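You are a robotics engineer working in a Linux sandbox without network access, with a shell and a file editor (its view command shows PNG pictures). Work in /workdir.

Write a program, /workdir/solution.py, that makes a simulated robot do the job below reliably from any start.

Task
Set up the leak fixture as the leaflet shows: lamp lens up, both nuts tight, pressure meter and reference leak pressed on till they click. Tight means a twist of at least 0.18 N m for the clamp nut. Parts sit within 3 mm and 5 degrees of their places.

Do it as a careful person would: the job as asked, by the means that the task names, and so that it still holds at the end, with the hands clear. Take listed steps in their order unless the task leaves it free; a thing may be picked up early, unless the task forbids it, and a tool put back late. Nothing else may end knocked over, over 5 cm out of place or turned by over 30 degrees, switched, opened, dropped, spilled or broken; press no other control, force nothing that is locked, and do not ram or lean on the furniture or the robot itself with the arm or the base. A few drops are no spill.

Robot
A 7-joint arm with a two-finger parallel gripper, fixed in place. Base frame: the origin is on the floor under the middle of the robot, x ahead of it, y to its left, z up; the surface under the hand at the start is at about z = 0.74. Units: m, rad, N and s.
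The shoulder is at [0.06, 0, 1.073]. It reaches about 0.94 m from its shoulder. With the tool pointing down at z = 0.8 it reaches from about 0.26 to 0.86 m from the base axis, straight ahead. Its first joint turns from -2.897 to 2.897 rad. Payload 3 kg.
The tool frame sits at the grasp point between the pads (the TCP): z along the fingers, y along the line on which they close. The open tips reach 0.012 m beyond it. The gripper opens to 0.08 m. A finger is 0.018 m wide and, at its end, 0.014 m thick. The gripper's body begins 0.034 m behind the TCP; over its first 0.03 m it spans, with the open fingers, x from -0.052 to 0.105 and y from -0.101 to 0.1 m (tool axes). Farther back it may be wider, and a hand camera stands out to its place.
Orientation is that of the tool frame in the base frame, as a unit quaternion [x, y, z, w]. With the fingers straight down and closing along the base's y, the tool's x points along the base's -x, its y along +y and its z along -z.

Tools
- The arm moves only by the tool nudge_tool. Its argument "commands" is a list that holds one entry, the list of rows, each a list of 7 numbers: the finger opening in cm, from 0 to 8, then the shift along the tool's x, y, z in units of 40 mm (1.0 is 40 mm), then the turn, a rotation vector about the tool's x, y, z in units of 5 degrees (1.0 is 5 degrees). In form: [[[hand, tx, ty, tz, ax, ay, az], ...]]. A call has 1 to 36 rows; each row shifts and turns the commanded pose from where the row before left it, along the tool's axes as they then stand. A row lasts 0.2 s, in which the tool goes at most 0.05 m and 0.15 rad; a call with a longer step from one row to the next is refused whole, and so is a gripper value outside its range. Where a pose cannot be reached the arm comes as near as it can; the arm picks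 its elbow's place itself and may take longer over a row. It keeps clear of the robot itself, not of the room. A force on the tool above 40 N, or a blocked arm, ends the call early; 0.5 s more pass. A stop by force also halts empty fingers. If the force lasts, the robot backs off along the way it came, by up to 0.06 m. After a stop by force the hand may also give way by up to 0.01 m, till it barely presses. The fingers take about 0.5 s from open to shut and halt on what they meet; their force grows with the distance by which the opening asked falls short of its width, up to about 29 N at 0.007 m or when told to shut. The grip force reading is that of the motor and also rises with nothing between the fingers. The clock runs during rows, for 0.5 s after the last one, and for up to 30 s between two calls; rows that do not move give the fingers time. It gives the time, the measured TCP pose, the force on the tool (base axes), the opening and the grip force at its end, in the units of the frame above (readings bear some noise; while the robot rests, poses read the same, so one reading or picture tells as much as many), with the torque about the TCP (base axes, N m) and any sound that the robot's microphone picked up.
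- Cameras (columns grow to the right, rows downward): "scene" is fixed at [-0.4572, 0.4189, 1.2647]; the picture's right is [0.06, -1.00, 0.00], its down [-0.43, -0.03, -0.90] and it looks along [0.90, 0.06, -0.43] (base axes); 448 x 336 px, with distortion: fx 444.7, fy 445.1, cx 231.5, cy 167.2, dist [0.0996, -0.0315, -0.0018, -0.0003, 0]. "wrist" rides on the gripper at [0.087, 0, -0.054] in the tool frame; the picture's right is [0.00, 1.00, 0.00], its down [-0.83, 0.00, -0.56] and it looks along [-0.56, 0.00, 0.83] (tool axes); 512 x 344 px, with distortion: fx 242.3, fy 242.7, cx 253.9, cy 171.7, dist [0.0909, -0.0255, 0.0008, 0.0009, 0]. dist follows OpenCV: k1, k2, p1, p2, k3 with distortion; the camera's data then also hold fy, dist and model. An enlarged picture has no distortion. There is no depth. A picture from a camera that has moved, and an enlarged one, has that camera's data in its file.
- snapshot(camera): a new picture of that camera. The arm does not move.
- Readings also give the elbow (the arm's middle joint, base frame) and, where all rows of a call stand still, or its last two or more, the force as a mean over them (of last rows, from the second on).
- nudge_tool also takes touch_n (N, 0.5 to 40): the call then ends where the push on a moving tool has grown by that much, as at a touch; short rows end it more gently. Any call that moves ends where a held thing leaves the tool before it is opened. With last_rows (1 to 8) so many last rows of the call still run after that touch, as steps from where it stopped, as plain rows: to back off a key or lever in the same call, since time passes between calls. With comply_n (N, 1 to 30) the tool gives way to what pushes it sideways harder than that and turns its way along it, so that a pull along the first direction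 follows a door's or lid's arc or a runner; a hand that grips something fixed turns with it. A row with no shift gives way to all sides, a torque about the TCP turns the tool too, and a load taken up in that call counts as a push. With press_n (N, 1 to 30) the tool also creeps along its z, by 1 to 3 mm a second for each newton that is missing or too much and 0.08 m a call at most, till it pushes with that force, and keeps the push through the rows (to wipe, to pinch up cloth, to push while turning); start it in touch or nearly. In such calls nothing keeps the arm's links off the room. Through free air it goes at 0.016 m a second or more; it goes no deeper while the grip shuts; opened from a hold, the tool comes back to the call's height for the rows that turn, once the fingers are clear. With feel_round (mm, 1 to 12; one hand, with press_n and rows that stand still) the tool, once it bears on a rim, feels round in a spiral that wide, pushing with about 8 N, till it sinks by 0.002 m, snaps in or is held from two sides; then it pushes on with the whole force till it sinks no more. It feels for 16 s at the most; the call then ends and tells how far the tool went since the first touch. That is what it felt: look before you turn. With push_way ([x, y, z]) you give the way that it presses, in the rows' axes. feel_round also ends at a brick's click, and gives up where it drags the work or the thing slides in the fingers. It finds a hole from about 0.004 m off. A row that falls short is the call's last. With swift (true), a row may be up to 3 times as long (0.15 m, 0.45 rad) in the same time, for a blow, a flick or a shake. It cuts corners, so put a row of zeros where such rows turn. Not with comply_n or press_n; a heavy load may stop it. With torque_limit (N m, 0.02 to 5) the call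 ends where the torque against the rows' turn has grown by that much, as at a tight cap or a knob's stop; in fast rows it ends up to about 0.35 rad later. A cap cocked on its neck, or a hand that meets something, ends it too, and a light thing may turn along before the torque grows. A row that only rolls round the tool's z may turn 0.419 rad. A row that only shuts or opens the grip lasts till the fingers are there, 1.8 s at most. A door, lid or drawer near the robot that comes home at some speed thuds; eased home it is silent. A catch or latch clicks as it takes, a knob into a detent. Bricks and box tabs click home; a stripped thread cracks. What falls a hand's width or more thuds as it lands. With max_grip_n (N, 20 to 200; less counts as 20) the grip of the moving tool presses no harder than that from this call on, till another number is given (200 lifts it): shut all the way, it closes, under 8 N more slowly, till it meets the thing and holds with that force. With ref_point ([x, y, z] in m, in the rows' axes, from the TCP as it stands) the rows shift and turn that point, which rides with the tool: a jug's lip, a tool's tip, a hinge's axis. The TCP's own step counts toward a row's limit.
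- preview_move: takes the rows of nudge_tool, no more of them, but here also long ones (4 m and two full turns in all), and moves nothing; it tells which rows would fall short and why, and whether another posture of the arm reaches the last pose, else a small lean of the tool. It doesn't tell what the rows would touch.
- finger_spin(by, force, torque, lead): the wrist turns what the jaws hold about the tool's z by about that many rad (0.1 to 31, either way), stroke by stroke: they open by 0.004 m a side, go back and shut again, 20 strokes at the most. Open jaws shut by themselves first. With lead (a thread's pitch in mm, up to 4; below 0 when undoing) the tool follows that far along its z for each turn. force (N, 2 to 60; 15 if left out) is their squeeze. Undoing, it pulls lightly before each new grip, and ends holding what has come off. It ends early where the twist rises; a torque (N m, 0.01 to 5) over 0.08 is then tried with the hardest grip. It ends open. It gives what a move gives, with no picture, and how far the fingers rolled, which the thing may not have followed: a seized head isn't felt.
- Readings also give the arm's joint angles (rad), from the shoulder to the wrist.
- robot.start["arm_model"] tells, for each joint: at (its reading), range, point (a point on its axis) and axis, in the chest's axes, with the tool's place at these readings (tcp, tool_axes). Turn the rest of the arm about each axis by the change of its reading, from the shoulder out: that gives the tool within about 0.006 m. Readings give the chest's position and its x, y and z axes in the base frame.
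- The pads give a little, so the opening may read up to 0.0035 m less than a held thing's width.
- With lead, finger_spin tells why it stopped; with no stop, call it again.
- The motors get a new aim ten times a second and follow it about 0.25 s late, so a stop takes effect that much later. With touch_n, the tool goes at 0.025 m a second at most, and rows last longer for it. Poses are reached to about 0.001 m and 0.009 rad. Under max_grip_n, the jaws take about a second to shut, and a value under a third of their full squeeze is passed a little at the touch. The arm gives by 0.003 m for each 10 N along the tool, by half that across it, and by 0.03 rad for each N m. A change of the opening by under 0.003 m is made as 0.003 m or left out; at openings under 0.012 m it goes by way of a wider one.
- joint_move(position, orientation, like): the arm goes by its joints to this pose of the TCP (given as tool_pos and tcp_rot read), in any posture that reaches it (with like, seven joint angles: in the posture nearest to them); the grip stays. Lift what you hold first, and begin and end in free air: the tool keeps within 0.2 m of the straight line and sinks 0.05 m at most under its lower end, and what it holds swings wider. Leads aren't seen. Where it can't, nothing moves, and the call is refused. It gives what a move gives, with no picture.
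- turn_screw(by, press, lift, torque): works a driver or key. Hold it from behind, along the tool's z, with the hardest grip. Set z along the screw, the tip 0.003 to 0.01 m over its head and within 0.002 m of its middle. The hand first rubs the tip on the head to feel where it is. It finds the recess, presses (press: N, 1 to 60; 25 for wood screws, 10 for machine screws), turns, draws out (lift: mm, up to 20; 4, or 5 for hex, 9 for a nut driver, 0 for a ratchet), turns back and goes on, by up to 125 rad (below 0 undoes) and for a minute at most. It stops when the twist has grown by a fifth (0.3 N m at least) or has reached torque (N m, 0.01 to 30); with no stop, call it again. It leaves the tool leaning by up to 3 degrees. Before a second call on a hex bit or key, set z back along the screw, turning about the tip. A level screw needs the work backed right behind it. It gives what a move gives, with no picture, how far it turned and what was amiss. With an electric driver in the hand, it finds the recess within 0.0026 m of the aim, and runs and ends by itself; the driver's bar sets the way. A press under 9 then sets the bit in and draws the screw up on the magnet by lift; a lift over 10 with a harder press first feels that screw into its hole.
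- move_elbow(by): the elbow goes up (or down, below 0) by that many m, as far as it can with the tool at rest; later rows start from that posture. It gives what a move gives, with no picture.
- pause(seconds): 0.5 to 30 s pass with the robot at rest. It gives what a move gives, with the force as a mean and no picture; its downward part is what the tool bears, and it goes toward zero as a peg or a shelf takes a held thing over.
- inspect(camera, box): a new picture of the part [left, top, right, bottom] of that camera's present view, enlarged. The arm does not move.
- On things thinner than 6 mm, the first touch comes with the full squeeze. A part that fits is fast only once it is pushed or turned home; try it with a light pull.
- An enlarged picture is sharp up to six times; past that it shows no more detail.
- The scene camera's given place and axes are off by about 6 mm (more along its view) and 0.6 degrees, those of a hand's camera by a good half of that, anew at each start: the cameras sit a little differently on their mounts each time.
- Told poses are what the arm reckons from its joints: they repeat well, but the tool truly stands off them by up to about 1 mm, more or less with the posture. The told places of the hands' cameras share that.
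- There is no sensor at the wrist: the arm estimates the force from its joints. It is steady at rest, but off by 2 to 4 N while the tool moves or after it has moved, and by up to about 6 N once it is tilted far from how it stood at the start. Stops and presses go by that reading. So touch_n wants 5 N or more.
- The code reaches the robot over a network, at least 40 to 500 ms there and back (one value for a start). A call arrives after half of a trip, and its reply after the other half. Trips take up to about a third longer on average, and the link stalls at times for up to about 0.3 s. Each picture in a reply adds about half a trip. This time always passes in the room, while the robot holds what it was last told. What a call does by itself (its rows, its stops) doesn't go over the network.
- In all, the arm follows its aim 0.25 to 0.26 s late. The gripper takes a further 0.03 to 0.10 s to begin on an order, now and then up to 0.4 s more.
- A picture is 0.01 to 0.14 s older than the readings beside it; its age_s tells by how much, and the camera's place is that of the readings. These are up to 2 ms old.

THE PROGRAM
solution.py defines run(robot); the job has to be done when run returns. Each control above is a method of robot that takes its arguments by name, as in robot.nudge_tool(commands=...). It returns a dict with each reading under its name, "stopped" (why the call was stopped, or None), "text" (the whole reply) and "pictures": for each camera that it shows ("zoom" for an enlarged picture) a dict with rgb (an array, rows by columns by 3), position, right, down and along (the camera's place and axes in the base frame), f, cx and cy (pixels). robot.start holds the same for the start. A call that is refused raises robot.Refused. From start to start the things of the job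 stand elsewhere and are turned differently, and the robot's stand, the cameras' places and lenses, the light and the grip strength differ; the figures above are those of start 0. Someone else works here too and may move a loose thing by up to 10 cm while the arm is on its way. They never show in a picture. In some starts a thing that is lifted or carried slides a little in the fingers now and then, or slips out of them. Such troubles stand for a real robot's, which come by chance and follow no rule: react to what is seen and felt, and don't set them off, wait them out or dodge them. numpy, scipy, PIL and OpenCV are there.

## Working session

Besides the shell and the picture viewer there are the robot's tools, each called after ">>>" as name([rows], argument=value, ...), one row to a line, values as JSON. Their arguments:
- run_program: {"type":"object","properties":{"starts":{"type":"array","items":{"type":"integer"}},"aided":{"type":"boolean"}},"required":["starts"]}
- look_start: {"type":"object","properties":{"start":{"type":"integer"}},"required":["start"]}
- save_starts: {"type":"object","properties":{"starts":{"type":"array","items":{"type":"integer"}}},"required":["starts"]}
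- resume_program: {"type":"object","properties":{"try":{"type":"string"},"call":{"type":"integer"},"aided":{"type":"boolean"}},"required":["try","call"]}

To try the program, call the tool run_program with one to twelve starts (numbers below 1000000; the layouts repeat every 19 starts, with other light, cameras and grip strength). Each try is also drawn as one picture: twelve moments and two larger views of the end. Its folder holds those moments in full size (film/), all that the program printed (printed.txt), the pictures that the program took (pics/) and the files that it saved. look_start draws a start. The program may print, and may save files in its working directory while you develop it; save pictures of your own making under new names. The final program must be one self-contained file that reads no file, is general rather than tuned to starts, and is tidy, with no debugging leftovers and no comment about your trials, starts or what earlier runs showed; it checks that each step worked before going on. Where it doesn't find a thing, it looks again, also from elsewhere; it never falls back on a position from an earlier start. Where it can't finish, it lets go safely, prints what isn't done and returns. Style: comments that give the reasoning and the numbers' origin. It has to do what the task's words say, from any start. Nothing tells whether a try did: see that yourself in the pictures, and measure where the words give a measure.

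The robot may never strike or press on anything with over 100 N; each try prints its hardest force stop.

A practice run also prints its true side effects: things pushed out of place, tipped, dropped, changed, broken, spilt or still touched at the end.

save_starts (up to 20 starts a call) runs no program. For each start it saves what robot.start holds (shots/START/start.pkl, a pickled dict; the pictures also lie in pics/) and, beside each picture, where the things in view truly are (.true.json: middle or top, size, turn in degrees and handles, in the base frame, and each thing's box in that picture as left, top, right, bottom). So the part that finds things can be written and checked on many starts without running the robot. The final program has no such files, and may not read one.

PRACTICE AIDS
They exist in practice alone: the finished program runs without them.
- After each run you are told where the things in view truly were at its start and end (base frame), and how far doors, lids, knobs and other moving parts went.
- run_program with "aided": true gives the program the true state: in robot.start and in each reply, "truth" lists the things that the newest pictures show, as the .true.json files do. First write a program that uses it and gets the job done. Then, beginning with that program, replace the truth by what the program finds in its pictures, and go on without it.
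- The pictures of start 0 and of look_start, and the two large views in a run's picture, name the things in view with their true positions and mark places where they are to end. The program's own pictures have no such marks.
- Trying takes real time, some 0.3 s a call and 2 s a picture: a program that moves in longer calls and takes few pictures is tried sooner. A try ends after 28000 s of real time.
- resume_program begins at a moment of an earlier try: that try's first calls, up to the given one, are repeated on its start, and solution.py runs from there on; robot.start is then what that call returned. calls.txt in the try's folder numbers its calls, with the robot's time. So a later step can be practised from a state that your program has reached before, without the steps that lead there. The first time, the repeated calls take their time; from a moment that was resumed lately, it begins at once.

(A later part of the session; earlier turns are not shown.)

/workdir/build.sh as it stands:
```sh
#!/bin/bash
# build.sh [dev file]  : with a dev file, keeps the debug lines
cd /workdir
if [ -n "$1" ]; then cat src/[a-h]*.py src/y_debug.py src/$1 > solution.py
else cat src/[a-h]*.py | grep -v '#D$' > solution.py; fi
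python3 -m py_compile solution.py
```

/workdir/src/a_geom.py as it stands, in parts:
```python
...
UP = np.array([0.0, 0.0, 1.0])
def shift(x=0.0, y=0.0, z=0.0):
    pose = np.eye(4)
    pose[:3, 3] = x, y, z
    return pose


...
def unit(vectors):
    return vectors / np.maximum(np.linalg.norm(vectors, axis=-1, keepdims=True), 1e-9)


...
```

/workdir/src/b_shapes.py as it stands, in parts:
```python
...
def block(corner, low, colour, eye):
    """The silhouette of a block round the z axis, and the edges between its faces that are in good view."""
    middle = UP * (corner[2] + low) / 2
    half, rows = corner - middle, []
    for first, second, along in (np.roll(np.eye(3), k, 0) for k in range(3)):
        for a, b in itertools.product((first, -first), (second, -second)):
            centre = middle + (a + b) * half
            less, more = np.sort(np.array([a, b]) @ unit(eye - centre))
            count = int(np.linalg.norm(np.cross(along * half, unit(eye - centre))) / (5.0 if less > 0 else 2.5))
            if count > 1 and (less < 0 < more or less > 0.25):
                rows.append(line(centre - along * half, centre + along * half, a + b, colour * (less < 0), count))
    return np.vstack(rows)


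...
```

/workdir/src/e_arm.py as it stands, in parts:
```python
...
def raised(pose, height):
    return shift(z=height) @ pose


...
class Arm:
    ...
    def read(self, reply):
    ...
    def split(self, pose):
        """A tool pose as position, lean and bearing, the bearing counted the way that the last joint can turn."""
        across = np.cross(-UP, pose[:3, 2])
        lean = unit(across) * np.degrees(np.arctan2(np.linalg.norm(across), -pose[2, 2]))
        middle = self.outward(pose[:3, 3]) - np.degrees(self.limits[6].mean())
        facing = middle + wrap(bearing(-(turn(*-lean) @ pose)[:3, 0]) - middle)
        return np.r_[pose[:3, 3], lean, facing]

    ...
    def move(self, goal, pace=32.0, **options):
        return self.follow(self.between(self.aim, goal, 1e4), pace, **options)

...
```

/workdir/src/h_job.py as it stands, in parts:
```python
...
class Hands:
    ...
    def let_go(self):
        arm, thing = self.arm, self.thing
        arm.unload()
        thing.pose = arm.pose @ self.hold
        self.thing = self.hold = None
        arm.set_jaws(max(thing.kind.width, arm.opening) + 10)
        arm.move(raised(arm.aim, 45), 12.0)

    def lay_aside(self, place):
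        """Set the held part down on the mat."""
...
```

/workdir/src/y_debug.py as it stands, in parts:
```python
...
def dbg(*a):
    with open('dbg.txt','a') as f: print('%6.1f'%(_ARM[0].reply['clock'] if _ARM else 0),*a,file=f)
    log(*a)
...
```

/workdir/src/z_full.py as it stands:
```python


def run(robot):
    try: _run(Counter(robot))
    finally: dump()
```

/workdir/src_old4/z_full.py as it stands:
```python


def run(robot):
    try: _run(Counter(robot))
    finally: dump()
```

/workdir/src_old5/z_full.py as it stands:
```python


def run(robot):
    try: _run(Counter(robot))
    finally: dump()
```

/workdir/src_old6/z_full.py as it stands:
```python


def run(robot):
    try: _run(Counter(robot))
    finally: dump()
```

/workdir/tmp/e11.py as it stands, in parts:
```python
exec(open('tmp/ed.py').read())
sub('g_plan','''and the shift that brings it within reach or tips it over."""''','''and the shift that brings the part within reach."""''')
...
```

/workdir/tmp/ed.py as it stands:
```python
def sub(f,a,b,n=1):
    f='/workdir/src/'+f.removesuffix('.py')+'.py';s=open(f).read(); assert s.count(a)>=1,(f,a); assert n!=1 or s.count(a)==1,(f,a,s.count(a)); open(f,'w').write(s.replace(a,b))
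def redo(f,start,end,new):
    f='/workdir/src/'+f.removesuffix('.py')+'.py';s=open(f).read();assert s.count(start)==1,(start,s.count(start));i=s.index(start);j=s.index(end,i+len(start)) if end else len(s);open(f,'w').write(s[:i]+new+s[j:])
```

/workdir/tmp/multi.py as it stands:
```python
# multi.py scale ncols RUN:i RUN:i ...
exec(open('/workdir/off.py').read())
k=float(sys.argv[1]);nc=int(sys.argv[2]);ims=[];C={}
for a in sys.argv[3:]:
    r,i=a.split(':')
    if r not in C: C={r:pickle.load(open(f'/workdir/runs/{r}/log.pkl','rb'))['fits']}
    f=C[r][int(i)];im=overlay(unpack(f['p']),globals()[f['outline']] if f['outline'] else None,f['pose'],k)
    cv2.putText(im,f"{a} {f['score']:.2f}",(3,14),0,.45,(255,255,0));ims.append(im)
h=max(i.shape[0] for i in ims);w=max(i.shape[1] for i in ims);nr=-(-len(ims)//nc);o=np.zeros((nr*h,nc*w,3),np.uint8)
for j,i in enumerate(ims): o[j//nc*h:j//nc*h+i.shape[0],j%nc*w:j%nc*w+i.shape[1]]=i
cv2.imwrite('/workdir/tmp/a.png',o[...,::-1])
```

>>> run_program(starts=[0,3,4])

```text
start 0: the program ran to its end; ended at 364 s after 242 calls; force stops 0; side effects: none; picture: runs/064_start0/film.png
truly, at the start (base frame, m): nylon nest middle [0.302, 0.602, 0.758], turned 61.0 degrees; seal ring middle [0.233, 0.748, 0.755], turned 157.0 degrees; deck lamp middle [0.132, 0.661, 0.757], turned 36.0 degrees; test bell middle [0.455, 0.704, 0.755], turned -133.0 degrees; clamp bar middle [0.805, 0.28, 0.747], turned 77.0 degrees; pressure meter middle [0.607, 0.147, 0.759], turned 138.0 degrees; reference leak middle [0.595, 0.336, 0.751], turned 59.0 degrees; clamp nut middle [0.644, 0.577, 0.75], turned 132.0 degrees; clamp nut middle [0.697, 0.521, 0.75], turned -71.0 degrees; seal rest middle [0.233, 0.748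, 0.746], turned 67.0 degrees
truly, at the end (base frame, m): nylon nest middle [0.506, 0.506, 0.778], turned -45.0 degrees; seal ring middle [0.233, 0.748, 0.755], turned 157.0 degrees; deck lamp middle [0.132, 0.661, 0.757], turned 36.0 degrees; test bell middle [0.455, 0.704, 0.755], turned -133.0 degrees; clamp bar middle [0.507, 0.505, 0.829], turned 135.0 degrees; pressure meter middle [0.61, 0.144, 0.759], turned 140.0 degrees; reference leak middle [0.595, 0.336, 0.751], turned 59.0 degrees; clamp nut middle [0.644, 0.577, 0.75], turned 132.0 degrees; clamp nut middle [0.697, 0.521, 0.75], turned -71.0 degrees; leaflet middle [0.669, 0.776, 0.873], turned -44.0 degrees; seal rest middle [0.233, 0.748, 0.746], turned 67.0 degrees
fit the nest: dropped for practice
fit the nest: dropped for practice
fit the bar: it is not where it was
fit the bar: dropped for practice
fit the bar: dropped for practice
fit the bar: dropped for practice
fit the bar: dropped for practice

start 3: the program ran to its end; ended at 620 s after 310 calls; force stops 0; side effects: none; picture: runs/064_start3/film.png
truly, at the start (base frame, m): nylon nest middle [0.435, 0.562, 0.758], turned 105.0 degrees; seal ring middle [0.341, 0.476, 0.755], turned 159.0 degrees; deck lamp middle [0.638, 0.524, 0.757], turned 95.0 degrees; test bell middle [0.342, 0.7, 0.755], turned -1.0 degrees; clamp bar middle [0.448, 0.191, 0.747], turned -113.0 degrees; pressure meter middle [0.708, 0.251, 0.759], turned -64.0 degrees; reference leak middle [0.776, 0.021, 0.751], turned 136.0 degrees; clamp nut middle [0.695, 0.471, 0.75], turned -168.0 degrees; clamp nut middle [0.779, 0.228, 0.75], turned 172.0 degrees; seal rest middle [0.341, 0.476, 0.746], turned 69.0 degrees
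truly, at the end (base frame, m): nylon nest middle [0.611, 0.399, 0.778], turned 135.0 degrees; seal ring middle [0.341, 0.476, 0.755], turned 159.0 degrees; deck lamp middle [0.638, 0.524, 0.757], turned 95.0 degrees; test bell middle [0.342, 0.7, 0.755], turned -1.0 degrees; clamp bar middle [0.611, 0.4, 0.829], turned 134.0 degrees; pressure meter middle [0.708, 0.251, 0.759], turned -64.0 degrees; reference leak middle [0.776, 0.021, 0.751], turned 136.0 degrees; clamp nut middle [0.695, 0.471, 0.75], turned -168.0 degrees; clamp nut middle [0.779, 0.228, 0.75], turned 172.0 degrees; seal rest middle [0.341, 0.476, 0.746], turned 69.0 degrees; leaflet middle [0.811, 0.655, 0.873], turned -45.0 degrees
fit the nest: dropped for practice
fit the nest: dropped for practice
fit the bar: dropped for practice
fit the bar: it sits badly in the fingers
fit the bar: it sits badly in the fingers
fit the bar: dropped for practice
fit the bar: dropped for practice
fit the bar: dropped for practice

start 4: the program ran to its end; ended at 581 s after 325 calls; force stops 0; side effects: none; picture: runs/064_start4/film.png
truly, at the start (base frame, m): nylon nest middle [0.481, 0.523, 0.758], turned -77.0 degrees; seal ring middle [0.251, 0.525, 0.755], turned 147.0 degrees; deck lamp middle [0.683, 0.497, 0.757], turned -112.0 degrees; test bell middle [0.403, 0.709, 0.755], turned 107.0 degrees; clamp bar middle [0.825, 0.28, 0.747], turned 141.0 degrees; pressure meter middle [0.775, 0.224, 0.759], turned 35.0 degrees; reference leak middle [0.529, 0.201, 0.751], turned -50.0 degrees; clamp nut middle [0.794, 0.036, 0.75], turned 90.0 degrees; clamp nut middle [0.699, 0.254, 0.75], turned -169.0 degrees
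truly, at the end (base frame, m): nylon nest middle [0.612, 0.399, 0.778], turned 135.0 degrees; seal ring middle [0.251, 0.525, 0.755], turned 147.0 degrees; deck lamp middle [0.683, 0.497, 0.757], turned -112.0 degrees; test bell middle [0.403, 0.709, 0.755], turned 107.0 degrees; clamp bar middle [0.613, 0.399, 0.829], turned 135.0 degrees; pressure meter middle [0.775, 0.224, 0.759], turned 35.0 degrees; reference leak middle [0.529, 0.201, 0.751], turned -50.0 degrees; clamp nut middle [0.794, 0.036, 0.75], turned 90.0 degrees; clamp nut middle [0.699, 0.254, 0.75], turned -169.0 degrees; leaflet middle [0.766, 0.681, 0.873], turned -48.0 degrees; seal rest middle [0.251, 0.525, 0.746], turned 57.0 degrees
fit the nest: dropped for practice
fit the nest: dropped for practice
fit the bar: dropped for practice
fit the bar: dropped for practice
fit the bar: dropped for practice
fit the bar: it sits badly in the fingers
fit the bar: dropped for practice
```

```bash
cd /workdir; for s in 0 3 4; do echo == $s; grep -hE "DROP|drawn|aside|FAIL|TROUBLE|plan.*False|hold|PLACED" runs/064_start$s/dbg.txt | grep -v practice | cut -c1-140 ; done
```

```text
== 0
  57.8 DROP nest -76 [256. 503. 830.]
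  96.7 DROP nest 86 [273. 474. 845.]
 139.6 PLACED nest [-0.1 -0.5 -0.2  0.1  0.2 -0.4] 0.97
 144.0 TROUBLE it is not where it was
 176.8 DROP bar 63 [420. 287. 825.]
 220.9 DROP bar -80 [420. 287. 845.]
 236.5 plan bar False (0, 0, 0) 0 68 r 473
 249.8 hold 0.67 [ 6.8  0.1  2.1  0.1  1.4 -0. ]
 249.8 aside 45
 254.7 hold 0.67 [-1.   0.1 -1.   0.  -1.1 -0.1]
 284.8 DROP bar -60 [443. 217. 820.]
 320.2 DROP bar -75 [431. 237. 840.]
 363.7 PLACED bar [-0.5 -0.7  0.8  0.  -0.1  0.2] 0.87
== 3
  86.5 DROP nest 83 [401. 365. 893.]
 104.5 plan nest False (30, 0, -15) 0 156 r 550
 125.9 hold 0.72 [-1.1 -0.6 -4.4  0.3 -4.4  0.5]
 125.9 aside 94
 136.4 hold 0.68 [ 1.8  0.1  3.5 -0.3  3.9 -0.4]
 150.9 plan nest False (30, 180, -15) 0 23 r 465
 169.6 aside 7
 228.8 DROP nest 82 [388. 351. 893.]
 269.6 hold 0.96 [-0.  -0.1  0.4 -0.  -0.1 -5.7]
 282.8 PLACED nest [-0.2 -0.2 -0.   0.1 -0.   0.2] 0.93
 309.3 DROP bar -69 [558. 152. 828.]
 328.0 plan bar False (0, 0, 0) 0 68 r 521
 345.9 hold 0.55 [ 0. -0.  0.  0. -0. -0.]
 345.9 TROUBLE it sits badly in the fingers
 345.9 aside 45
 354.4 hold 0.55 [-0.  0.  0. -0. -0.  0.]
 368.4 plan bar False (0, 0, 0) 0 68 r 518
 390.4 hold 0.55 [-0. -0.  0.  0.  0.  0.]
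 390.4 TROUBLE it sits badly in the fingers
 390.4 aside 45
 396.7 hold 0.55 [ 0.  0. -0.  0.  0. -0.]
 459.5 DROP bar -69 [558. 152. 828.]
 514.5 DROP bar 76 [558. 152. 838.]
 563.2 DROP bar -58 [456. 193. 813.]
 619.5 PLACED bar [-0.5 -0.3  0.5 -0.5 -0.2 -0.7] 0.92
== 4
  62.8 DROP nest -77 [379. 531. 849.]
  81.1 plan nest False (0, 180, 35) 0 69 r 592
  98.4 aside 45
 118.3 plan nest False (0, 180, 35) 0 68 r 599
 132.6 aside 45
 150.7 plan nest False (0, 180, 35) 0 68 r 594
 166.0 aside 45
 212.6 DROP nest -82 [379. 531. 899.]
 230.6 plan nest False (30, 0, -15) 0 149 r 548
 248.1 hold 0.72 [-0.2  0.2 -0.7 -0.2 -0.8 -0.3]
 248.1 aside 91
 269.9 plan nest False (30, 180, -15) 0 24 r 500
 286.4 aside 7
 345.3 PLACED nest [-0.2 -0.3  0.5 -0.   0.   0.4] 0.97
 375.0 DROP bar 64 [654.  82. 824.]
 418.3 DROP bar -58 [654.  82. 814.]
 460.1 DROP bar 62 [654.  82. 819.]
 476.9 plan bar False (0, 0, 0) 0 68 r 571
 491.0 hold 0.55 [ 0.  0.  0. -0. -0. -0.]
 491.0 TROUBLE it sits badly in the fingers
 491.0 aside 45
 497.4 hold 0.55 [-0.  0. -0.  0.  0. -0.]
 532.5 DROP bar 63 [634.  79. 819.]
 580.8 PLACED bar [ 0.9  0.5  0.5  0.2 -0.2 -0.1] 0.88
```

```bash
cd /workdir; cat > tmp/e12.py <<'EOF'
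exec(open('tmp/ed.py').read())
sub('h_job','''        arm.move(raised(arm.aim, 45), 12.0)

    def lay_aside''','''        across = arm.pose[:3, 1]
        arm.move(shift(*45 * unit(UP - across[2] * across)) @ arm.aim, 12.0)  # upward, but along the pads

    def lay_aside''')
EOF
python3 tmp/e12.py; ./build.sh z_full.py; cat tmp/n4.py; cat show.py; grep -n "def bar_outline" -A12 src_old6/b_shapes.py; grep -n "def block" -A16 src_old6/b_shapes.py
```

```text
exec(open('/workdir/off.py').read())
import os
NEW={'nest_outline':nest_outline,'bar_outline':bar_outline}
G=dict(globals());exec(open('/workdir/src_old6/b_shapes.py').read(),G)
R={k:[] for k in NEW}
for d in sorted(glob.glob('runs/061_*')+glob.glob('runs/052_*')):
    L=pickle.load(open(d+'/log.pkl','rb'))['fits']
    for i,f in enumerate(L):
        if f['outline'] in NEW and f['score']>.55:
            p=unpack(f['p'])
            a=fit(G[f['outline']],[p],f['start'],*f['args']);b=fit(NEW[f['outline']],[p],f['start'],*f['args'])
            e=six_of(inv(a[0])@b[0]);R[f['outline']].append((a[1],b[1],np.linalg.norm(e[:3]),np.linalg.norm(e[3:]),list(f['args'][0])==[2,2,2,2,3,2]))
            if b[1]<a[1]-.12 or np.linalg.norm(e[:3])>1.5: print(d[5:],i,f['outline'],round(a[1],2),round(b[1],2),e.round(1))
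for k,v in R.items():
  for h in (0,1):
    w=np.array(v);w=w[w[:,4]==h];print(k,'hold' if h else 'other',len(w),np.percentile(w[:,:4],[2,10,50,90,98],axis=0).round(2).T.tolist())
import sys
exec(open('/workdir/off.py').read())
run=sys.argv[1];L=pickle.load(open(f'/workdir/runs/{run}/log.pkl','rb'));Fs=L['fits']
if len(sys.argv)==2:
    print(' | '.join(f"{i} {f['clock']} {(f['outline'] or f['name']).replace('_outline','')} {f['score']:.2f}" for i,f in enumerate(Fs)))
else:
    ims=[];idx=[int(a) for a in sys.argv[2].split(',')];k=float(sys.argv[3]) if len(sys.argv)>3 else 1;n=int(sys.argv[4]) if len(sys.argv)>4 else 3
    for i in idx:
        f=Fs[i];p=unpack(f['p']);im=overlay(p,globals().get(f['outline']) if f['outline'] else None,f['pose'],k);cv2.putText(im,f"{i} {f['score']:.2f}",(4,16),0,.5,(255,255,0),1);ims.append(im)
    save('/workdir/tmp/a.png',tile(ims,n))
165:def bar_outline(eye):
166-    return np.vstack([block(-85.9, 85.9, -12, 12, 0.4, 13.9, BLUE, eye)]
167-                     + [rim(5.75, 13.9, DARK, eye, at=(x, 0), count=24) for x in (-POST_X, POST_X)])
168-
169-
170-def nut_outline(eye):
171-    """18 teeth between radii 14.8 and 16.1 on a brass boss 6.4 high, and the bore."""
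172-    corners = np.array([(16.14, 14.84)[k % 2] * heading(10 * k) for k in range(37)])
173-    middles, tangents = (corners[1:] + corners[:-1]) / 2, unit(np.diff(corners, axis=0))
174-    facing = np.sum(unit(middles) * unit((eye - middles) * [1, 1, 0]), 1)
175-    rows = [edge(middles + z * UP, tangents, np.cross(tangents, UP), YELLOW)[side * np.sign(eye[2] - z) * facing > 0.35]
176-            for z, side in ((6.4, 1), (19.35, -1))]
177-    if steepness(eye, 20) > 0.1:
74:def block(x0, x1, y0, y1, low, high, colour, eye, spacing=6.0):
75-    """The level edges of a block's silhouette, and the top edges of the sides that face the eye."""
76-    corners = np.array([[x0, y0, 0], [x1, y0, 0], [x1, y1, 0], [x0, y1, 0]], float)
77-    rows = []
78-    for a, b in zip(corners, np.roll(corners, -1, 0)):
79-        outward = np.cross(unit(b - a), UP)
80-        count = max(5, int(np.linalg.norm(b - a) / spacing))
81-        facing = unit(eye - (a + b) / 2) @ outward
82-        z = UP * (low if facing > 0 else high)
83-        rows.append(line(a + z, b + z, outward, colour, count))
84-        if facing > 0.3:
85-            rows.append(line(a + UP * high, b + UP * high, outward, EITHER, count // 2))
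86-    return np.vstack(rows)
87-
88-
89-def finger_outline(opening):
90-    """In the tool frame: the crisp edges of the pale fingers and their dark pads, from the pads' faces."""
```

```bash
cd /workdir; python3 tmp/n4.py; cat off.py | head -40; python3 show.py 061_start85 109 1.6 1
```

```text
052_start75 86 bar_outline 0.67 0.73 [-1.8  0.3  0.3  0.   0.  -0. ]
061_start81 85 nest_outline 0.7 0.8 [ 1.5  1.4  0.6  0.6 -0.5 -0.9]
061_start83 56 nest_outline 0.91 0.76 [-0.1 -0.4 -0.2  0.   0.   0. ]
061_start83 59 nest_outline 0.68 0.68 [ 0.5  1.6  0.3  0.3  0.5 -2.2]
061_start83 60 nest_outline 0.57 0.53 [ 1.9 -0.3  0.1  0.   1.2 -0.7]
061_start85 109 bar_outline 0.74 0.56 [-0.2 -0.1 -0.1 -0.7  0.2 -0.1]
nest_outline other 129 [[0.88, 0.94, 0.98, 0.99, 1.0], [0.87, 0.92, 0.97, 0.99, 1.0], [0.0, 0.02, 0.04, 0.13, 0.38], [0.0, 0.01, 0.02, 0.07, 0.1]]
nest_outline hold 88 [[0.68, 0.9, 0.99, 1.0, 1.0], [0.76, 0.9, 0.96, 0.99, 1.0], [0.02, 0.03, 0.07, 0.12, 1.78], [0.02, 0.03, 0.06, 0.14, 1.37]]
bar_outline other 141 [[0.63, 0.77, 0.97, 1.0, 1.0], [0.66, 0.76, 0.98, 1.0, 1.0], [0.0, 0.01, 0.03, 0.11, 0.28], [0.0, 0.0, 0.01, 0.09, 0.23]]
bar_outline hold 89 [[0.62, 0.73, 0.82, 1.0, 1.0], [0.58, 0.67, 0.83, 1.0, 1.0], [0.02, 0.02, 0.08, 0.33, 0.68], [0.02, 0.03, 0.08, 0.45, 0.71]]
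import pickle,glob,sys
for f in ['a_geom','b_shapes','b_solids','c_fit','d_find','e_arm','f_bench','g_plan']: exec(open(f'/workdir/src/{f}.py').read())
from lib import tile,save
np.set_printoptions(suppress=True,linewidth=200)
def unpack(d):
    p=Picture.__new__(Picture);p.__dict__.update(d);p.rgb=p.rgb.astype(np.float32);return p
def overlay(p,outline,pose,k=1.5,im=None):
    if im is None:
        im=p.rgb.copy();im[p.clear==0]*=.75;im=cv2.resize(im.astype(np.uint8),None,fx=k,fy=k,interpolation=cv2.INTER_CUBIC)
    e=p.edges(outline,inv(p.camera)@pose,.6) if outline else None
    if e:
        _,px,n,off,hit,sc=e
        for u,o,h in zip(px,off,hit): cv2.circle(im,tuple(np.round((u+.5)*k-.5).astype(int).tolist()),1,(0,255,0) if h and abs(o)<max(1,.35*sc) else (255,0,255),-1)
    return im
def survey_log(st):
    L=pickle.load(open(glob.glob(f'/workdir/runs/01[01]_start{st}/log.pkl')[0],'rb'))
    L['survey']=[unpack(d) for d in L['survey']];L['first']=unpack(L['first']);return L
import json
def truth_of(st):
    T={}
    for f in glob.glob(f'/workdir/shots/{st%19}/pics/*.true.json'):
        for t in json.load(open(f))['things']: T[(t['name'],tuple(t['centre']))]=t
    for t in survey_log(st%19)['truth']: T[(t['name'],tuple(t['centre']))]=t
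    return list(T.values())
def tpose(t):
    return shift(1000*t['centre'][0],1000*t['centre'][1],740+(13.4 if t['name']=='seal ring' else 0))@turn(z=t['yaw'])
def dbg(*a): pass
def log(*a): pass
NAMES={'nylon nest':NEST,'seal ring':RING,'deck lamp':LAMP,'test bell':BELL,'clamp bar':BAR,'clamp nut':NUT,'pressure meter':METER,'reference leak':LEAK}
def true_bench(st):
    L=survey_log(st)
    class R: start=L['start']
    b=Bench(Arm(R));b.fixture=L['F'];b.table=L['F'][2,3];b.leaflet=spot_leaflet(L['survey'],L['F'])[0]
    for t in truth_of(st):
        P=shift(1000*t['centre'][0],1000*t['centre'][1],b.table)@turn(z=t['yaw'])
        if t['name']=='seal rest': b.rest=P
        k=NAMES.get(t['name'])
        if k and not any(x.kind is k and gap(x.pose@inv(x.rest),P)<8 for x in b.things): b.things.append(Thing(k,P@k.rests[0],k.rests[0]))
    return b
```

View /workdir/tmp/a.png

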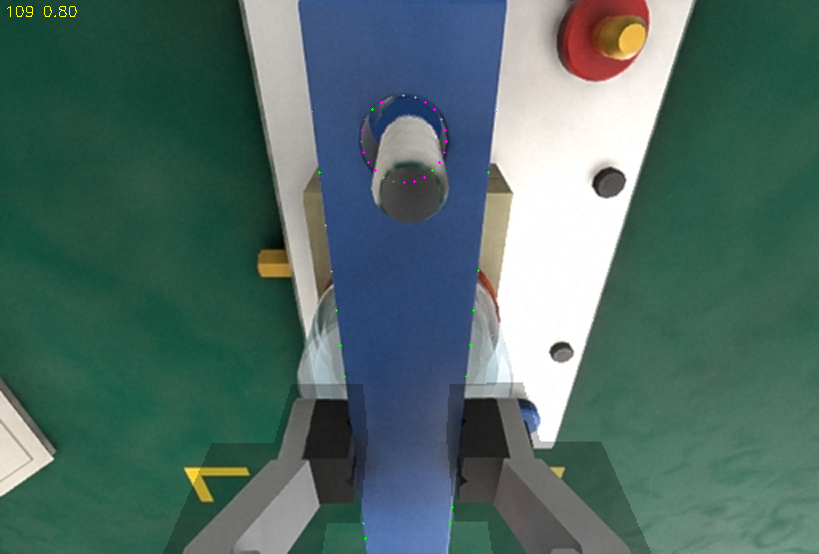

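```bash
cd /workdir; cat > tmp/e13.py <<'EOF'
exec(open('tmp/ed.py').read())
sub('b_shapes','(5.0 if less > 0 else 2.5)','(4.0 if less > 0 else 1.7)')
EOF
python3 tmp/e13.py; python3 tmp/n4.py
```

```text
052_start76 158 bar_outline 0.85 0.72 [-0.   0.   0.1  0.   0.   0. ]
061_start81 85 nest_outline 0.7 0.74 [ 2.1  0.9  0.7  0.2 -0.8 -0. ]
061_start83 59 nest_outline 0.68 0.54 [ 1.8 -0.6  0.   0.2  1.1 -0.9]
061_start83 60 nest_outline 0.57 0.51 [ 1.9 -0.2  0.1  0.   1.3 -0.8]
nest_outline other 129 [[0.88, 0.94, 0.98, 0.99, 1.0], [0.86, 0.92, 0.98, 0.99, 1.0], [0.01, 0.01, 0.05, 0.29, 0.55], [0.0, 0.01, 0.03, 0.08, 0.1]]
nest_outline hold 88 [[0.68, 0.9, 0.99, 1.0, 1.0], [0.69, 0.89, 0.96, 0.99, 1.0], [0.02, 0.03, 0.06, 0.1, 1.89], [0.02, 0.03, 0.08, 0.18, 0.97]]
bar_outline other 141 [[0.63, 0.77, 0.97, 1.0, 1.0], [0.7, 0.8, 0.98, 1.0, 1.0], [0.0, 0.01, 0.04, 0.19, 0.42], [0.0, 0.0, 0.01, 0.09, 0.16]]
bar_outline hold 89 [[0.62, 0.73, 0.82, 1.0, 1.0], [0.66, 0.72, 0.85, 1.0, 1.0], [0.0, 0.01, 0.05, 0.15, 0.4], [0.01, 0.01, 0.04, 0.2, 0.47]]
```

```bash
cd /workdir; ./build.sh z_full.py; mkdir -p src_old7; cp src/* src_old7/; cat tmp/sum.sh
```

```text
#!/bin/bash
# sum.sh RUN
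for d in /workdir/runs/$1_start*; do echo "$(basename $d) tight:$(grep -c 'spun.*True' $d/dbg.txt) snap:$(grep -cE 'heard.*(snap|click)' $d/log.txt) thud:$(grep -c 'thud' $d/log.txt) elbow:$(grep -c ' elbow ' $d/dbg.txt)/$(grep -c 'reposed' $d/dbg.txt) aside:$(grep ' aside ' $d/dbg.txt | awk '{printf "%s,",$NF}') drawn:$(grep -c drawn $d/dbg.txt) ins:$(grep -cE ' (in|hook) ' $d/dbg.txt) minfix:$(grep ' fixture ' $d/dbg.txt | awk '{print $NF}' | sort -n | head -2 | tr '\n' ' ')minplaced:$(grep PLACED $d/dbg.txt | awk '{print $NF}' | sort -n | head -2| tr '\n' ' ')mingauge:$(grep ' gauge ' $d/dbg.txt | awk '{print $NF}' | sort -n | head -2| tr '\n' ' ')"; done
```

>>> run_program(starts=[93,94,95,96,97,98,99,100,101,102,103,104])

```text
start 93: the program ran to its end; ended at 831 s after 308 calls; force stops 0; side effects: none; picture: runs/065_start93/film.png
truly, at the start (base frame, m): nylon nest middle [0.374, 0.587, 0.758], turned -168.0 degrees; seal ring middle [0.387, 0.732, 0.755], turned 105.0 degrees; deck lamp middle [0.523, 0.62, 0.757], turned 59.0 degrees; test bell middle [0.158, 0.629, 0.755], turned -67.0 degrees; clamp bar middle [0.485, 0.219, 0.747], turned 173.0 degrees; pressure meter middle [0.462, 0.36, 0.759], turned 145.0 degrees; reference leak middle [0.76, 0.413, 0.751], turned -19.0 degrees; clamp nut middle [0.664, 0.523, 0.75], turned 81.0 degrees; clamp nut middle [0.74, 0.263, 0.75], turned -49.0 degrees; seal rest middle [0.387, 0.732, 0.746], turned 15.0 degrees
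truly, at the end (base frame, m): nylon nest middle [0.541, 0.471, 0.778], turned 135.0 degrees; seal ring middle [0.541, 0.471, 0.788], turned -174.0 degrees; deck lamp middle [0.54, 0.471, 0.792], turned 15.0 degrees; test bell middle [0.541, 0.471, 0.806], turned -135.0 degrees; clamp bar middle [0.541, 0.47, 0.829], turned 135.0 degrees; pressure meter middle [0.448, 0.49, 0.788], turned -76.0 degrees; reference leak middle [0.561, 0.377, 0.79], turned -63.0 degrees; clamp nut middle [0.59, 0.421, 0.846], turned -130.0 degrees; clamp nut middle [0.491, 0.52, 0.846], turned -48.0 degrees
The fixture is set up.

start 94: the program ran to its end; ended at 773 s after 330 calls; force stops 0; side effects: none; picture: runs/065_start94/film.png
truly, at the start (base frame, m): nylon nest middle [0.413, 0.63, 0.758], turned -141.0 degrees; seal ring middle [0.362, 0.726, 0.755], turned 169.0 degrees; deck lamp middle [0.534, 0.578, 0.757], turned -4.0 degrees; test bell middle [0.344, 0.492, 0.755], turned -43.0 degrees; clamp bar middle [0.86, 0.35, 0.747], turned 129.0 degrees; pressure meter middle [0.692, 0.468, 0.759], turned 31.0 degrees; reference leak middle [0.709, 0.188, 0.751], turned 24.0 degrees; clamp nut middle [0.53, 0.126, 0.75], turned -129.0 degrees; clamp nut middle [0.826, 0.22, 0.75], turned -48.0 degrees
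truly, at the end (base frame, m): nylon nest middle [0.576, 0.435, 0.778], turned 136.0 degrees; seal ring middle [0.576, 0.436, 0.788], turned 77.0 degrees; deck lamp middle [0.576, 0.435, 0.792], turned -48.0 degrees; test bell middle [0.576, 0.434, 0.806], turned -96.0 degrees; clamp bar middle [0.577, 0.436, 0.829], turned 135.0 degrees; pressure meter middle [0.483, 0.455, 0.788], turned 11.0 degrees; reference leak middle [0.596, 0.342, 0.79], turned -63.0 degrees; clamp nut middle [0.527, 0.484, 0.846], turned -128.0 degrees; clamp nut middle [0.626, 0.385, 0.846], turned -66.0 degrees
fit the reference leak: it is not where it was
The fixture is set up.

start 95: the program ran to its end; ended at 978 s after 335 calls; force stops 0; side effects: none; picture: runs/065_start95/film.png
truly, at the start (base frame, m): nylon nest middle [0.302, 0.602, 0.758], turned 61.0 degrees; seal ring middle [0.233, 0.748, 0.755], turned 157.0 degrees; deck lamp middle [0.132, 0.661, 0.757], turned 36.0 degrees; test bell middle [0.455, 0.704, 0.755], turned -133.0 degrees; clamp bar middle [0.805, 0.28, 0.747], turned 77.0 degrees; pressure meter middle [0.607, 0.147, 0.759], turned 138.0 degrees; reference leak middle [0.595, 0.336, 0.751], turned 59.0 degrees; clamp nut middle [0.644, 0.577, 0.75], turned 132.0 degrees; clamp nut middle [0.697, 0.521, 0.75], turned -71.0 degrees; seal rest middle [0.233, 0.748, 0.746], turned 67.0 degrees
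truly, at the end (base frame, m): nylon nest middle [0.506, 0.505, 0.778], turned -45.0 degrees; seal ring middle [0.506, 0.506, 0.788], turned -180.0 degrees; deck lamp middle [0.507, 0.505, 0.792], turned 39.0 degrees; test bell middle [0.506, 0.505, 0.806], turned -90.0 degrees; clamp bar middle [0.507, 0.506, 0.829], turned -45.0 degrees; pressure meter middle [0.412, 0.525, 0.788], turned -59.0 degrees; reference leak middle [0.525, 0.412, 0.79], turned 71.0 degrees; clamp nut middle [0.555, 0.456, 0.846], turned 85.0 degrees; clamp nut middle [0.456, 0.555, 0.846], turned -101.0 degrees
fit the seal ring: it slipped out of the fingers
fit the reference leak: it slipped out of the fingers
fit the reference leak: it slipped out of the fingers
The fixture is set up.

start 96: the program ran to its end; ended at 917 s after 357 calls; force stops 0; side effects: none; picture: runs/065_start96/film.png
truly, at the start (base frame, m): nylon nest middle [0.365, 0.572, 0.758], turned -93.0 degrees; seal ring middle [0.214, 0.558, 0.755], turned 172.0 degrees; deck lamp middle [0.383, 0.462, 0.757], turned -45.0 degrees; test bell middle [0.455, 0.7, 0.755], turned -66.0 degrees; clamp bar middle [0.66, 0.292, 0.747], turned 33.0 degrees; pressure meter middle [0.715, 0.448, 0.759], turned 133.0 degrees; reference leak middle [0.773, 0.263, 0.751], turned 22.0 degrees; clamp nut middle [0.912, 0.25, 0.75], turned -119.0 degrees; clamp nut middle [0.831, 0.242, 0.75], turned 118.0 degrees
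truly, at the end (base frame, m): nylon nest middle [0.576, 0.435, 0.778], turned -45.0 degrees; seal ring middle [0.576, 0.435, 0.788], turned 81.0 degrees; deck lamp middle [0.576, 0.435, 0.792], turned -97.0 degrees; test bell middle [0.575, 0.434, 0.806], turned -127.0 degrees; clamp bar middle [0.576, 0.435, 0.829], turned -45.0 degrees; pressure meter middle [0.483, 0.455, 0.788], turned 136.0 degrees; reference leak middle [0.596, 0.342, 0.79], turned 116.0 degrees; clamp nut middle [0.626, 0.385, 0.846], turned -15.0 degrees; clamp nut middle [0.527, 0.484, 0.846], turned 120.0 degrees
fit the reference leak: it slipped out of the fingers
The fixture is set up.

start 97: the program ran to its end; ended at 832 s after 298 calls; force stops 0; side effects: none; picture: runs/065_start97/film.png
truly, at the start (base frame, m): nylon nest middle [0.439, 0.74, 0.758], turned -106.0 degrees; seal ring middle [0.22, 0.755, 0.755], turned 120.0 degrees; deck lamp middle [0.575, 0.58, 0.757], turned -23.0 degrees; test bell middle [0.256, 0.633, 0.755], turned 107.0 degrees; clamp bar middle [0.755, 0.149, 0.747], turned -99.0 degrees; pressure meter middle [0.429, 0.411, 0.759], turned -124.0 degrees; reference leak middle [0.674, 0.501, 0.751], turned 40.0 degrees; clamp nut middle [0.584, 0.362, 0.75], turned 74.0 degrees; clamp nut middle [0.567, 0.293, 0.75], turned 139.0 degrees
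truly, at the end (base frame, m): nylon nest middle [0.505, 0.506, 0.778], turned -45.0 degrees; seal ring middle [0.505, 0.506, 0.788], turned -173.0 degrees; deck lamp middle [0.504, 0.506, 0.792], turned 12.0 degrees; test bell middle [0.505, 0.506, 0.806], turned 120.0 degrees; clamp bar middle [0.505, 0.505, 0.829], turned -45.0 degrees; pressure meter middle [0.412, 0.525, 0.788], turned 8.0 degrees; reference leak middle [0.525, 0.412, 0.79], turned -19.0 degrees; clamp nut middle [0.555, 0.456, 0.846], turned 126.0 degrees; clamp nut middle [0.456, 0.555, 0.846], turned 132.0 degrees
The fixture is set up.

start 98: the program ran to its end; ended at 749 s after 291 calls; force stops 0; side effects: none; picture: runs/065_start98/film.png
truly, at the start (base frame, m): nylon nest middle [0.435, 0.562, 0.758], turned 105.0 degrees; seal ring middle [0.341, 0.476, 0.755], turned 159.0 degrees; deck lamp middle [0.638, 0.524, 0.757], turned 95.0 degrees; test bell middle [0.342, 0.7, 0.755], turned -1.0 degrees; clamp bar middle [0.448, 0.191, 0.747], turned -113.0 degrees; pressure meter middle [0.708, 0.251, 0.759], turned -64.0 degrees; reference leak middle [0.776, 0.021, 0.751], turned 136.0 degrees; clamp nut middle [0.695, 0.471, 0.75], turned -168.0 degrees; clamp nut middle [0.779, 0.228, 0.75], turned 172.0 degrees; seal rest middle [0.341, 0.476, 0.746], turned 69.0 degrees
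truly, at the end (base frame, m): nylon nest middle [0.612, 0.4, 0.778], turned 135.0 degrees; seal ring middle [0.612, 0.4, 0.788], turned 82.0 degrees; deck lamp middle [0.611, 0.4, 0.792], turned 87.0 degrees; test bell middle [0.611, 0.4, 0.806], turned -62.0 degrees; clamp bar middle [0.611, 0.4, 0.829], turned 135.0 degrees; pressure meter middle [0.518, 0.419, 0.788], turned 132.0 degrees; reference leak middle [0.631, 0.306, 0.79], turned -40.0 degrees; clamp nut middle [0.661, 0.35, 0.846], turned -14.0 degrees; clamp nut middle [0.562, 0.449, 0.846], turned 172.0 degrees
The fixture is set up.

start 99: the program ran to its end; ended at 748 s after 287 calls; force stops 0; side effects: none; picture: runs/065_start99/film.png
truly, at the start (base frame, m): nylon nest middle [0.481, 0.523, 0.758], turned -77.0 degrees; seal ring middle [0.251, 0.525, 0.755], turned 147.0 degrees; deck lamp middle [0.683, 0.497, 0.757], turned -112.0 degrees; test bell middle [0.403, 0.709, 0.755], turned 107.0 degrees; clamp bar middle [0.825, 0.28, 0.747], turned 141.0 degrees; pressure meter middle [0.775, 0.224, 0.759], turned 35.0 degrees; reference leak middle [0.529, 0.201, 0.751], turned -50.0 degrees; clamp nut middle [0.794, 0.036, 0.75], turned 90.0 degrees; clamp nut middle [0.699, 0.254, 0.75], turned -169.0 degrees; seal rest middle [0.251, 0.525, 0.746], turned 57.0 degrees
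truly, at the end (base frame, m): nylon nest middle [0.612, 0.4, 0.778], turned -45.0 degrees; seal ring middle [0.612, 0.4, 0.788], turned 83.0 degrees; deck lamp middle [0.611, 0.4, 0.792], turned 123.0 degrees; test bell middle [0.612, 0.399, 0.806], turned 54.0 degrees; clamp bar middle [0.611, 0.4, 0.829], turned 135.0 degrees; pressure meter middle [0.518, 0.419, 0.788], turned -90.0 degrees; reference leak middle [0.631, 0.306, 0.79], turned -38.0 degrees; clamp nut middle [0.562, 0.449, 0.846], turned 100.0 degrees; clamp nut middle [0.661, 0.35, 0.846], turned -146.0 degrees
The fixture is set up.

start 100: the program ran to its end; ended at 729 s after 316 calls; force stops 0; side effects: none; picture: runs/065_start100/film.png
truly, at the start (base frame, m): nylon nest middle [0.477, 0.686, 0.758], turned -26.0 degrees; seal ring middle [0.273, 0.516, 0.755], turned 108.0 degrees; deck lamp middle [0.422, 0.542, 0.757], turned 156.0 degrees; test bell middle [0.61, 0.566, 0.755], turned -77.0 degrees; clamp bar middle [0.804, 0.37, 0.747], turned -65.0 degrees; pressure meter middle [0.631, 0.207, 0.759], turned 153.0 degrees; reference leak middle [0.793, 0.055, 0.751], turned 177.0 degrees; clamp nut middle [0.715, 0.231, 0.75], turned 0.0 degrees; clamp nut middle [0.698, 0.485, 0.75], turned -120.0 degrees; seal rest middle [0.273, 0.516, 0.746], turned 18.0 degrees
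truly, at the end (base frame, m): nylon nest middle [0.576, 0.436, 0.778], turned -45.0 degrees; seal ring middle [0.576, 0.436, 0.788], turned 88.0 degrees; deck lamp middle [0.575, 0.436, 0.792], turned 126.0 degrees; test bell middle [0.576, 0.436, 0.806], turned -90.0 degrees; clamp bar middle [0.576, 0.435, 0.829], turned -45.0 degrees; pressure meter middle [0.483, 0.455, 0.788], turned -44.0 degrees; reference leak middle [0.596, 0.342, 0.79], turned -39.0 degrees; clamp nut middle [0.527, 0.484, 0.846], turned -1.0 degrees; clamp nut middle [0.626, 0.385, 0.846], turned 19.0 degrees
The fixture is set up.

start 101: the program ran to its end; ended at 815 s after 281 calls; force stops 0; side effects: none; picture: runs/065_start101/film.png
truly, at the start (base frame, m): nylon nest middle [0.303, 0.601, 0.758], turned -30.0 degrees; seal ring middle [0.228, 0.778, 0.755], turned 128.0 degrees; deck lamp middle [0.447, 0.702, 0.757], turned 107.0 degrees; test bell middle [0.571, 0.652, 0.755], turned -127.0 degrees; clamp bar middle [0.745, 0.277, 0.747], turned -71.0 degrees; pressure meter middle [0.436, 0.342, 0.759], turned 19.0 degrees; reference leak middle [0.644, 0.497, 0.751], turned -43.0 degrees; clamp nut middle [0.697, 0.517, 0.75], turned 170.0 degrees; clamp nut middle [0.606, 0.319, 0.75], turned 100.0 degrees
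truly, at the end (base frame, m): nylon nest middle [0.506, 0.505, 0.778], turned -45.0 degrees; seal ring middle [0.506, 0.504, 0.788], turned 179.0 degrees; deck lamp middle [0.505, 0.504, 0.792], turned 165.0 degrees; test bell middle [0.505, 0.504, 0.806], turned -51.0 degrees; clamp bar middle [0.506, 0.505, 0.829], turned -45.0 degrees; pressure meter middle [0.412, 0.525, 0.788], turned 158.0 degrees; reference leak middle [0.525, 0.412, 0.79], turned -45.0 degrees; clamp nut middle [0.555, 0.456, 0.846], turned 152.0 degrees; clamp nut middle [0.456, 0.555, 0.846], turned 99.0 degrees
The fixture is set up.

start 102: the program ran to its end; ended at 964 s after 295 calls; force stops 0; side effects: none; picture: runs/065_start102/film.png
truly, at the start (base frame, m): nylon nest middle [0.598, 0.676, 0.758], turned -37.0 degrees; seal ring middle [0.339, 0.506, 0.755], turned 125.0 degrees; deck lamp middle [0.411, 0.395, 0.757], turned 3.0 degrees; test bell middle [0.471, 0.495, 0.755], turned 176.0 degrees; clamp bar middle [0.822, 0.123, 0.747], turned -108.0 degrees; pressure meter middle [0.669, 0.43, 0.759], turned -41.0 degrees; reference leak middle [0.551, 0.164, 0.751], turned -172.0 degrees; clamp nut middle [0.573, 0.514, 0.75], turned 106.0 degrees; clamp nut middle [0.719, 0.171, 0.75], turned -2.0 degrees
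truly, at the end (base frame, m): nylon nest middle [0.647, 0.365, 0.778], turned -45.0 degrees; seal ring middle [0.647, 0.365, 0.788], turned 86.0 degrees; deck lamp middle [0.647, 0.366, 0.792], turned -41.0 degrees; test bell middle [0.647, 0.365, 0.806], turned 139.0 degrees; clamp bar middle [0.647, 0.365, 0.829], turned 135.0 degrees; pressure meter middle [0.554, 0.384, 0.788], turned 75.0 degrees; reference leak middle [0.667, 0.271, 0.79], turned -65.0 degrees; clamp nut middle [0.697, 0.315, 0.846], turned 41.0 degrees; clamp nut middle [0.598, 0.414, 0.846], turned 13.0 degrees
The fixture is set up.

start 103: the program ran to its end; ended at 837 s after 338 calls; force stops 0; side effects: none; picture: runs/065_start103/film.png
truly, at the start (base frame, m): nylon nest middle [0.282, 0.563, 0.758], turned 15.0 degrees; seal ring middle [0.344, 0.679, 0.755], turned 113.0 degrees; deck lamp middle [0.475, 0.64, 0.757], turned -58.0 degrees; test bell middle [0.617, 0.535, 0.755], turned 78.0 degrees; clamp bar middle [0.763, 0.35, 0.747], turned 94.0 degrees; pressure meter middle [0.553, 0.248, 0.759], turned 168.0 degrees; reference leak middle [0.829, 0.13, 0.751], turned 34.0 degrees; clamp nut middle [0.496, 0.343, 0.75], turned -162.0 degrees; clamp nut middle [0.683, 0.453, 0.75], turned -174.0 degrees
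truly, at the end (base frame, m): nylon nest middle [0.541, 0.471, 0.778], turned -45.0 degrees; seal ring middle [0.542, 0.471, 0.788], turned -172.0 degrees; deck lamp middle [0.541, 0.472, 0.792], turned -110.0 degrees; test bell middle [0.541, 0.47, 0.806], turned -111.0 degrees; clamp bar middle [0.542, 0.47, 0.829], turned 135.0 degrees; pressure meter middle [0.448, 0.49, 0.788], turned -37.0 degrees; reference leak middle [0.561, 0.377, 0.79], turned -108.0 degrees; clamp nut middle [0.59, 0.421, 0.846], turned 149.0 degrees; clamp nut middle [0.491, 0.52, 0.846], turned 152.0 degrees
fit the nest: it is not between the fingers
fit the nest: it is not where it was
fit the reference leak: it slipped out of the fingers
The fixture is set up.

start 104: the program ran to its end; ended at 907 s after 286 calls; force stops 0; side effects: none; picture: runs/065_start104/film.png
truly, at the start (base frame, m): nylon nest middle [0.2, 0.648, 0.758], turned -83.0 degrees; seal ring middle [0.18, 0.784, 0.755], turned 167.0 degrees; deck lamp middle [0.321, 0.746, 0.757], turned 149.0 degrees; test bell middle [0.533, 0.671, 0.755], turned -103.0 degrees; clamp bar middle [0.679, 0.237, 0.747], turned -116.0 degrees; pressure meter middle [0.518, 0.33, 0.759], turned 40.0 degrees; reference leak middle [0.618, 0.383, 0.751], turned 59.0 degrees; clamp nut middle [0.457, 0.299, 0.75], turned 175.0 degrees; clamp nut middle [0.36, 0.398, 0.75], turned -97.0 degrees
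truly, at the end (base frame, m): nylon nest middle [0.436, 0.576, 0.778], turned -45.0 degrees; seal ring middle [0.436, 0.577, 0.788], turned 85.0 degrees; deck lamp middle [0.436, 0.575, 0.792], turned 169.0 degrees; test bell middle [0.435, 0.576, 0.806], turned 141.0 degrees; clamp bar middle [0.435, 0.575, 0.829], turned -45.0 degrees; pressure meter middle [0.342, 0.596, 0.788], turned -173.0 degrees; reference leak middle [0.455, 0.483, 0.79], turned -40.0 degrees; clamp nut middle [0.385, 0.626, 0.846], turned 169.0 degrees; clamp nut middle [0.484, 0.527, 0.846], turned -123.0 degrees
The fixture is set up.
```

```bash
cd /workdir; tmp/sum.sh 065; python3 - <<'EOF'
import glob,re
for d in sorted(glob.glob('runs/065_*')):
    for l in open(d+'/dbg.txt'):
        if 'unbent' in l or ('hold' in l and float(l.split()[2])<0.66): print(d[9:],l.strip())
EOF
```

```text
065_start100 tight:3 snap:2 thud:0 elbow:4/0 aside:0, drawn:0 ins:9 minfix:0.74 0.83 minplaced:0.89 0.92 mingauge:0.84 0.94 
065_start101 tight:3 snap:2 thud:0 elbow:3/0 aside: drawn:0 ins:9 minfix:0.61 0.69 minplaced:0.78 0.93 mingauge:0.83 0.91 
065_start102 tight:3 snap:2 thud:0 elbow:2/0 aside:0, drawn:0 ins:9 minfix:0.74 0.81 minplaced:0.87 0.89 mingauge:0.93 0.96 
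065_start103 tight:3 snap:2 thud:0 elbow:3/0 aside:91, drawn:0 ins:9 minfix:0.76 0.83 minplaced:0.86 0.88 mingauge:0.0 0.87 
065_start104 tight:3 snap:2 thud:0 elbow:1/0 aside: drawn:0 ins:9 minfix:0.69 0.75 minplaced:0.86 0.93 mingauge:0.86 0.86 
065_start93 tight:3 snap:2 thud:0 elbow:2/0 aside:91, drawn:0 ins:9 minfix:0.7 0.79 minplaced:0.87 0.88 mingauge:0.91 0.94 
065_start94 tight:3 snap:2 thud:0 elbow:1/0 aside: drawn:3 ins:9 minfix:0.74 0.79 minplaced:0.89 0.92 mingauge:0.0 0.0 
065_start95 tight:3 snap:2 thud:0 elbow:2/0 aside:91, drawn:0 ins:9 minfix:0.72 0.73 minplaced:0.0 0.81 mingauge:0.83 0.88 
065_start96 tight:3 snap:2 thud:0 elbow:3/0 aside:0,91,91, drawn:0 ins:9 minfix:0.72 0.75 minplaced:0.9 0.93 mingauge:0.81 0.92 
065_start97 tight:3 snap:2 thud:0 elbow:1/0 aside:91, drawn:0 ins:9 minfix:0.72 0.75 minplaced:0.88 0.93 mingauge:0.9 0.92 
065_start98 tight:3 snap:2 thud:0 elbow:3/0 aside: drawn:0 ins:9 minfix:0.68 0.74 minplaced:0.87 0.88 mingauge:0.84 0.84 
065_start99 tight:3 snap:2 thud:0 elbow:1/0 aside: drawn:0 ins:9 minfix:0.57 0.72 minplaced:0.89 0.91 mingauge:0.87 0.93 
```

```bash
cd /workdir; grep -A14 -B3 -m1 drawn runs/065_start94/dbg.txt | cut -c1-130; grep -B2 -A3 "fixture.* 0.57" runs/065_start99/dbg.txt | cut -c1-130;  grep -B2 -A3 "fixture.* 0.61" runs/065_start101/dbg.txt | cut -c1-130; python3 show.py 065_start99 | tr '|' '\n' | grep fixture | tr '\n' '|'; python3 show.py 065_start94 | tr '|' '\n' | grep drag | tr '\n' '|'
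```

```text
 146.1 in [ 0.8  0.1  0.5  0.  -0.4 -0.4] [-0.8 -2.  12.9]
 150.2 PLACED bell [-0.  -0.2  0.4  0.  -0.  -0.4] 0.89
 154.8 gauge bar [-3.1  0.4  2.9  0.   0.   0.3] 1.0
 164.0 drawn [-79. -12.  -0.] [10.5  2.9  5.7] 
 166.2 gauge bar [  6.7 -11.7  -0.5   0.    0.  -12.1] 0.0
 174.9 gauge bar [-2.   0.9 -0.1 -0.   0.2  0. ] 0.99
 185.1 drawn [-39.  -7.  -0.] [9.  2.6 6.2] 
 187.3 gauge bar [ -6.5 -12.9  18.8 -88.8 -17.  -17. ] 0.0
 197.0 gauge bar [-2.1 -0.2  1.1  0.   0.   0.3] 1.0
 206.2 drawn [-76. -65.  -0.] [2.5 2.3 7.6] 
 208.4 gauge bar [ 2.6 -9.4 -0.7  0.   0.   8.7] 0.28
 211.5 plan bar True (0, 180, 0) 0 11 r 755
 216.9 gauge bar [-2.2  0.3  0.2  0.   0.   0.1] 0.99
 222.6 closed 23.7 26.9 [0.1 0.7 1. ]
 228.7 fixture [ 0.49 -0.07 -0.33  0.09 -0.04  0.03] 0.79
 235.4 in [-0.5  0.7  0.7 -0.3 -0.1 -0. ] [-1.4  0.  10. ]
 239.9 PLACED bar [-0.2  0.8  0.8  0.1 -0.4  0. ] 0.94
 239.9 plan nut True (0, 0, 0) 0 0 r 486
 160.3 gauge bar [-1.3  1.9  1.7  0.   0.   0.1] 1.0
 165.4 closed 23.4 43.0 [-0.1  0.6  0.9]
 171.2 fixture [ 0.07 -0.04  0.58 -0.01 -0.02  0.11] 0.57
 176.9 in [ 0.3  0.4  0.6  0.6 -0.2 -0.1] [-4.1 -2.3 10.5]
 181.0 PLACED bar [-0.1 -0.3  0.1  0.4 -0.3 -0.1] 0.89
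 181.0 plan nut True (0, 0, 0) 0 0 r 736
 208.1 gauge bar [-1.3  0.3  0.6  0.   0.   0. ] 1.0
 215.9 closed 23.6 42.2 [ 0.2  0.4 -0.2]
 223.9 fixture [ 0.39  0.01  0.09 -0.    0.04 -0.06] 0.61
 231.9 in [ 0.1 -0.6  0.3 -0.2 -0.   0. ] [ 0.7 -1.4 10.4]
 237.3 PLACED bar [-0.5  0.3  0.3  0.1 -0.3  0.1] 0.93
 237.3 plan nut True (0, 0, 0) 0 0 r 632
0 2.3 fixture 0.96 | 1 2.3 fixture 0.94 | 78 46.0 fixture 0.95 | 99 82.4 fixture 0.83 | 108 115.3 fixture 0.92 | 116 148.1 fixture 0.94 | 124 171.2 fixture 0.57 | 135 200.2 fixture 0.98 | 143 223.1 fixture 0.98 | 147 236.4 fixture 0.97 | 151 435.5 fixture 0.98 | 155 621.4 fixture 0.97 | 161 693.0 fixture 0.72 | 169 730.0 fixture 0.87 | 139 159.2 drag0 0.00 | 140 164.0 drag1 0.00 | 146 180.4 drag0 0.00 | 147 185.1 drag1 0.00 | 153 201.5 drag0 0.00 | 154 206.2 drag1 0.00 |
```

```bash
cd /workdir; python3 tmp/multi.py 0.8 3 065_start99:124 065_start94:139 065_start94:140 065_start94:141 065_start94:147 065_start94:154; grep -E "^ *(1[5-9][0-9]|20[0-9])\." runs/065_start94/log.txt | grep -E "recog|gauge" | cut -c1-120
```

```text
 154.8 gauge bar [-3.1  0.4  2.9  0.   0.   0.3] 1.0
 166.2 gauge bar [  6.7 -11.7  -0.5   0.    0.  -12.1] 0.0
 169.2 recognise [('bar', 0, 0.37), ('bar', 90, 0.99)] [823. 347. 739.]
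 174.9 recognise [('bar', 90, 0.99)] [818. 349. 739.]
 174.9 gauge bar [-2.   0.9 -0.1 -0.   0.2  0. ] 0.99
 187.3 recognise [] [779. 340. 739.]
 187.3 gauge bar [ -6.5 -12.9  18.8 -88.8 -17.  -17. ] 0.0
 191.3 recognise [('bar', 0, 1.0)] [818. 355. 739.]
 197.0 gauge bar [-2.1 -0.2  1.1  0.   0.   0.3] 1.0
 208.4 gauge bar [ 2.6 -9.4 -0.7  0.   0.   8.7] 0.28
```

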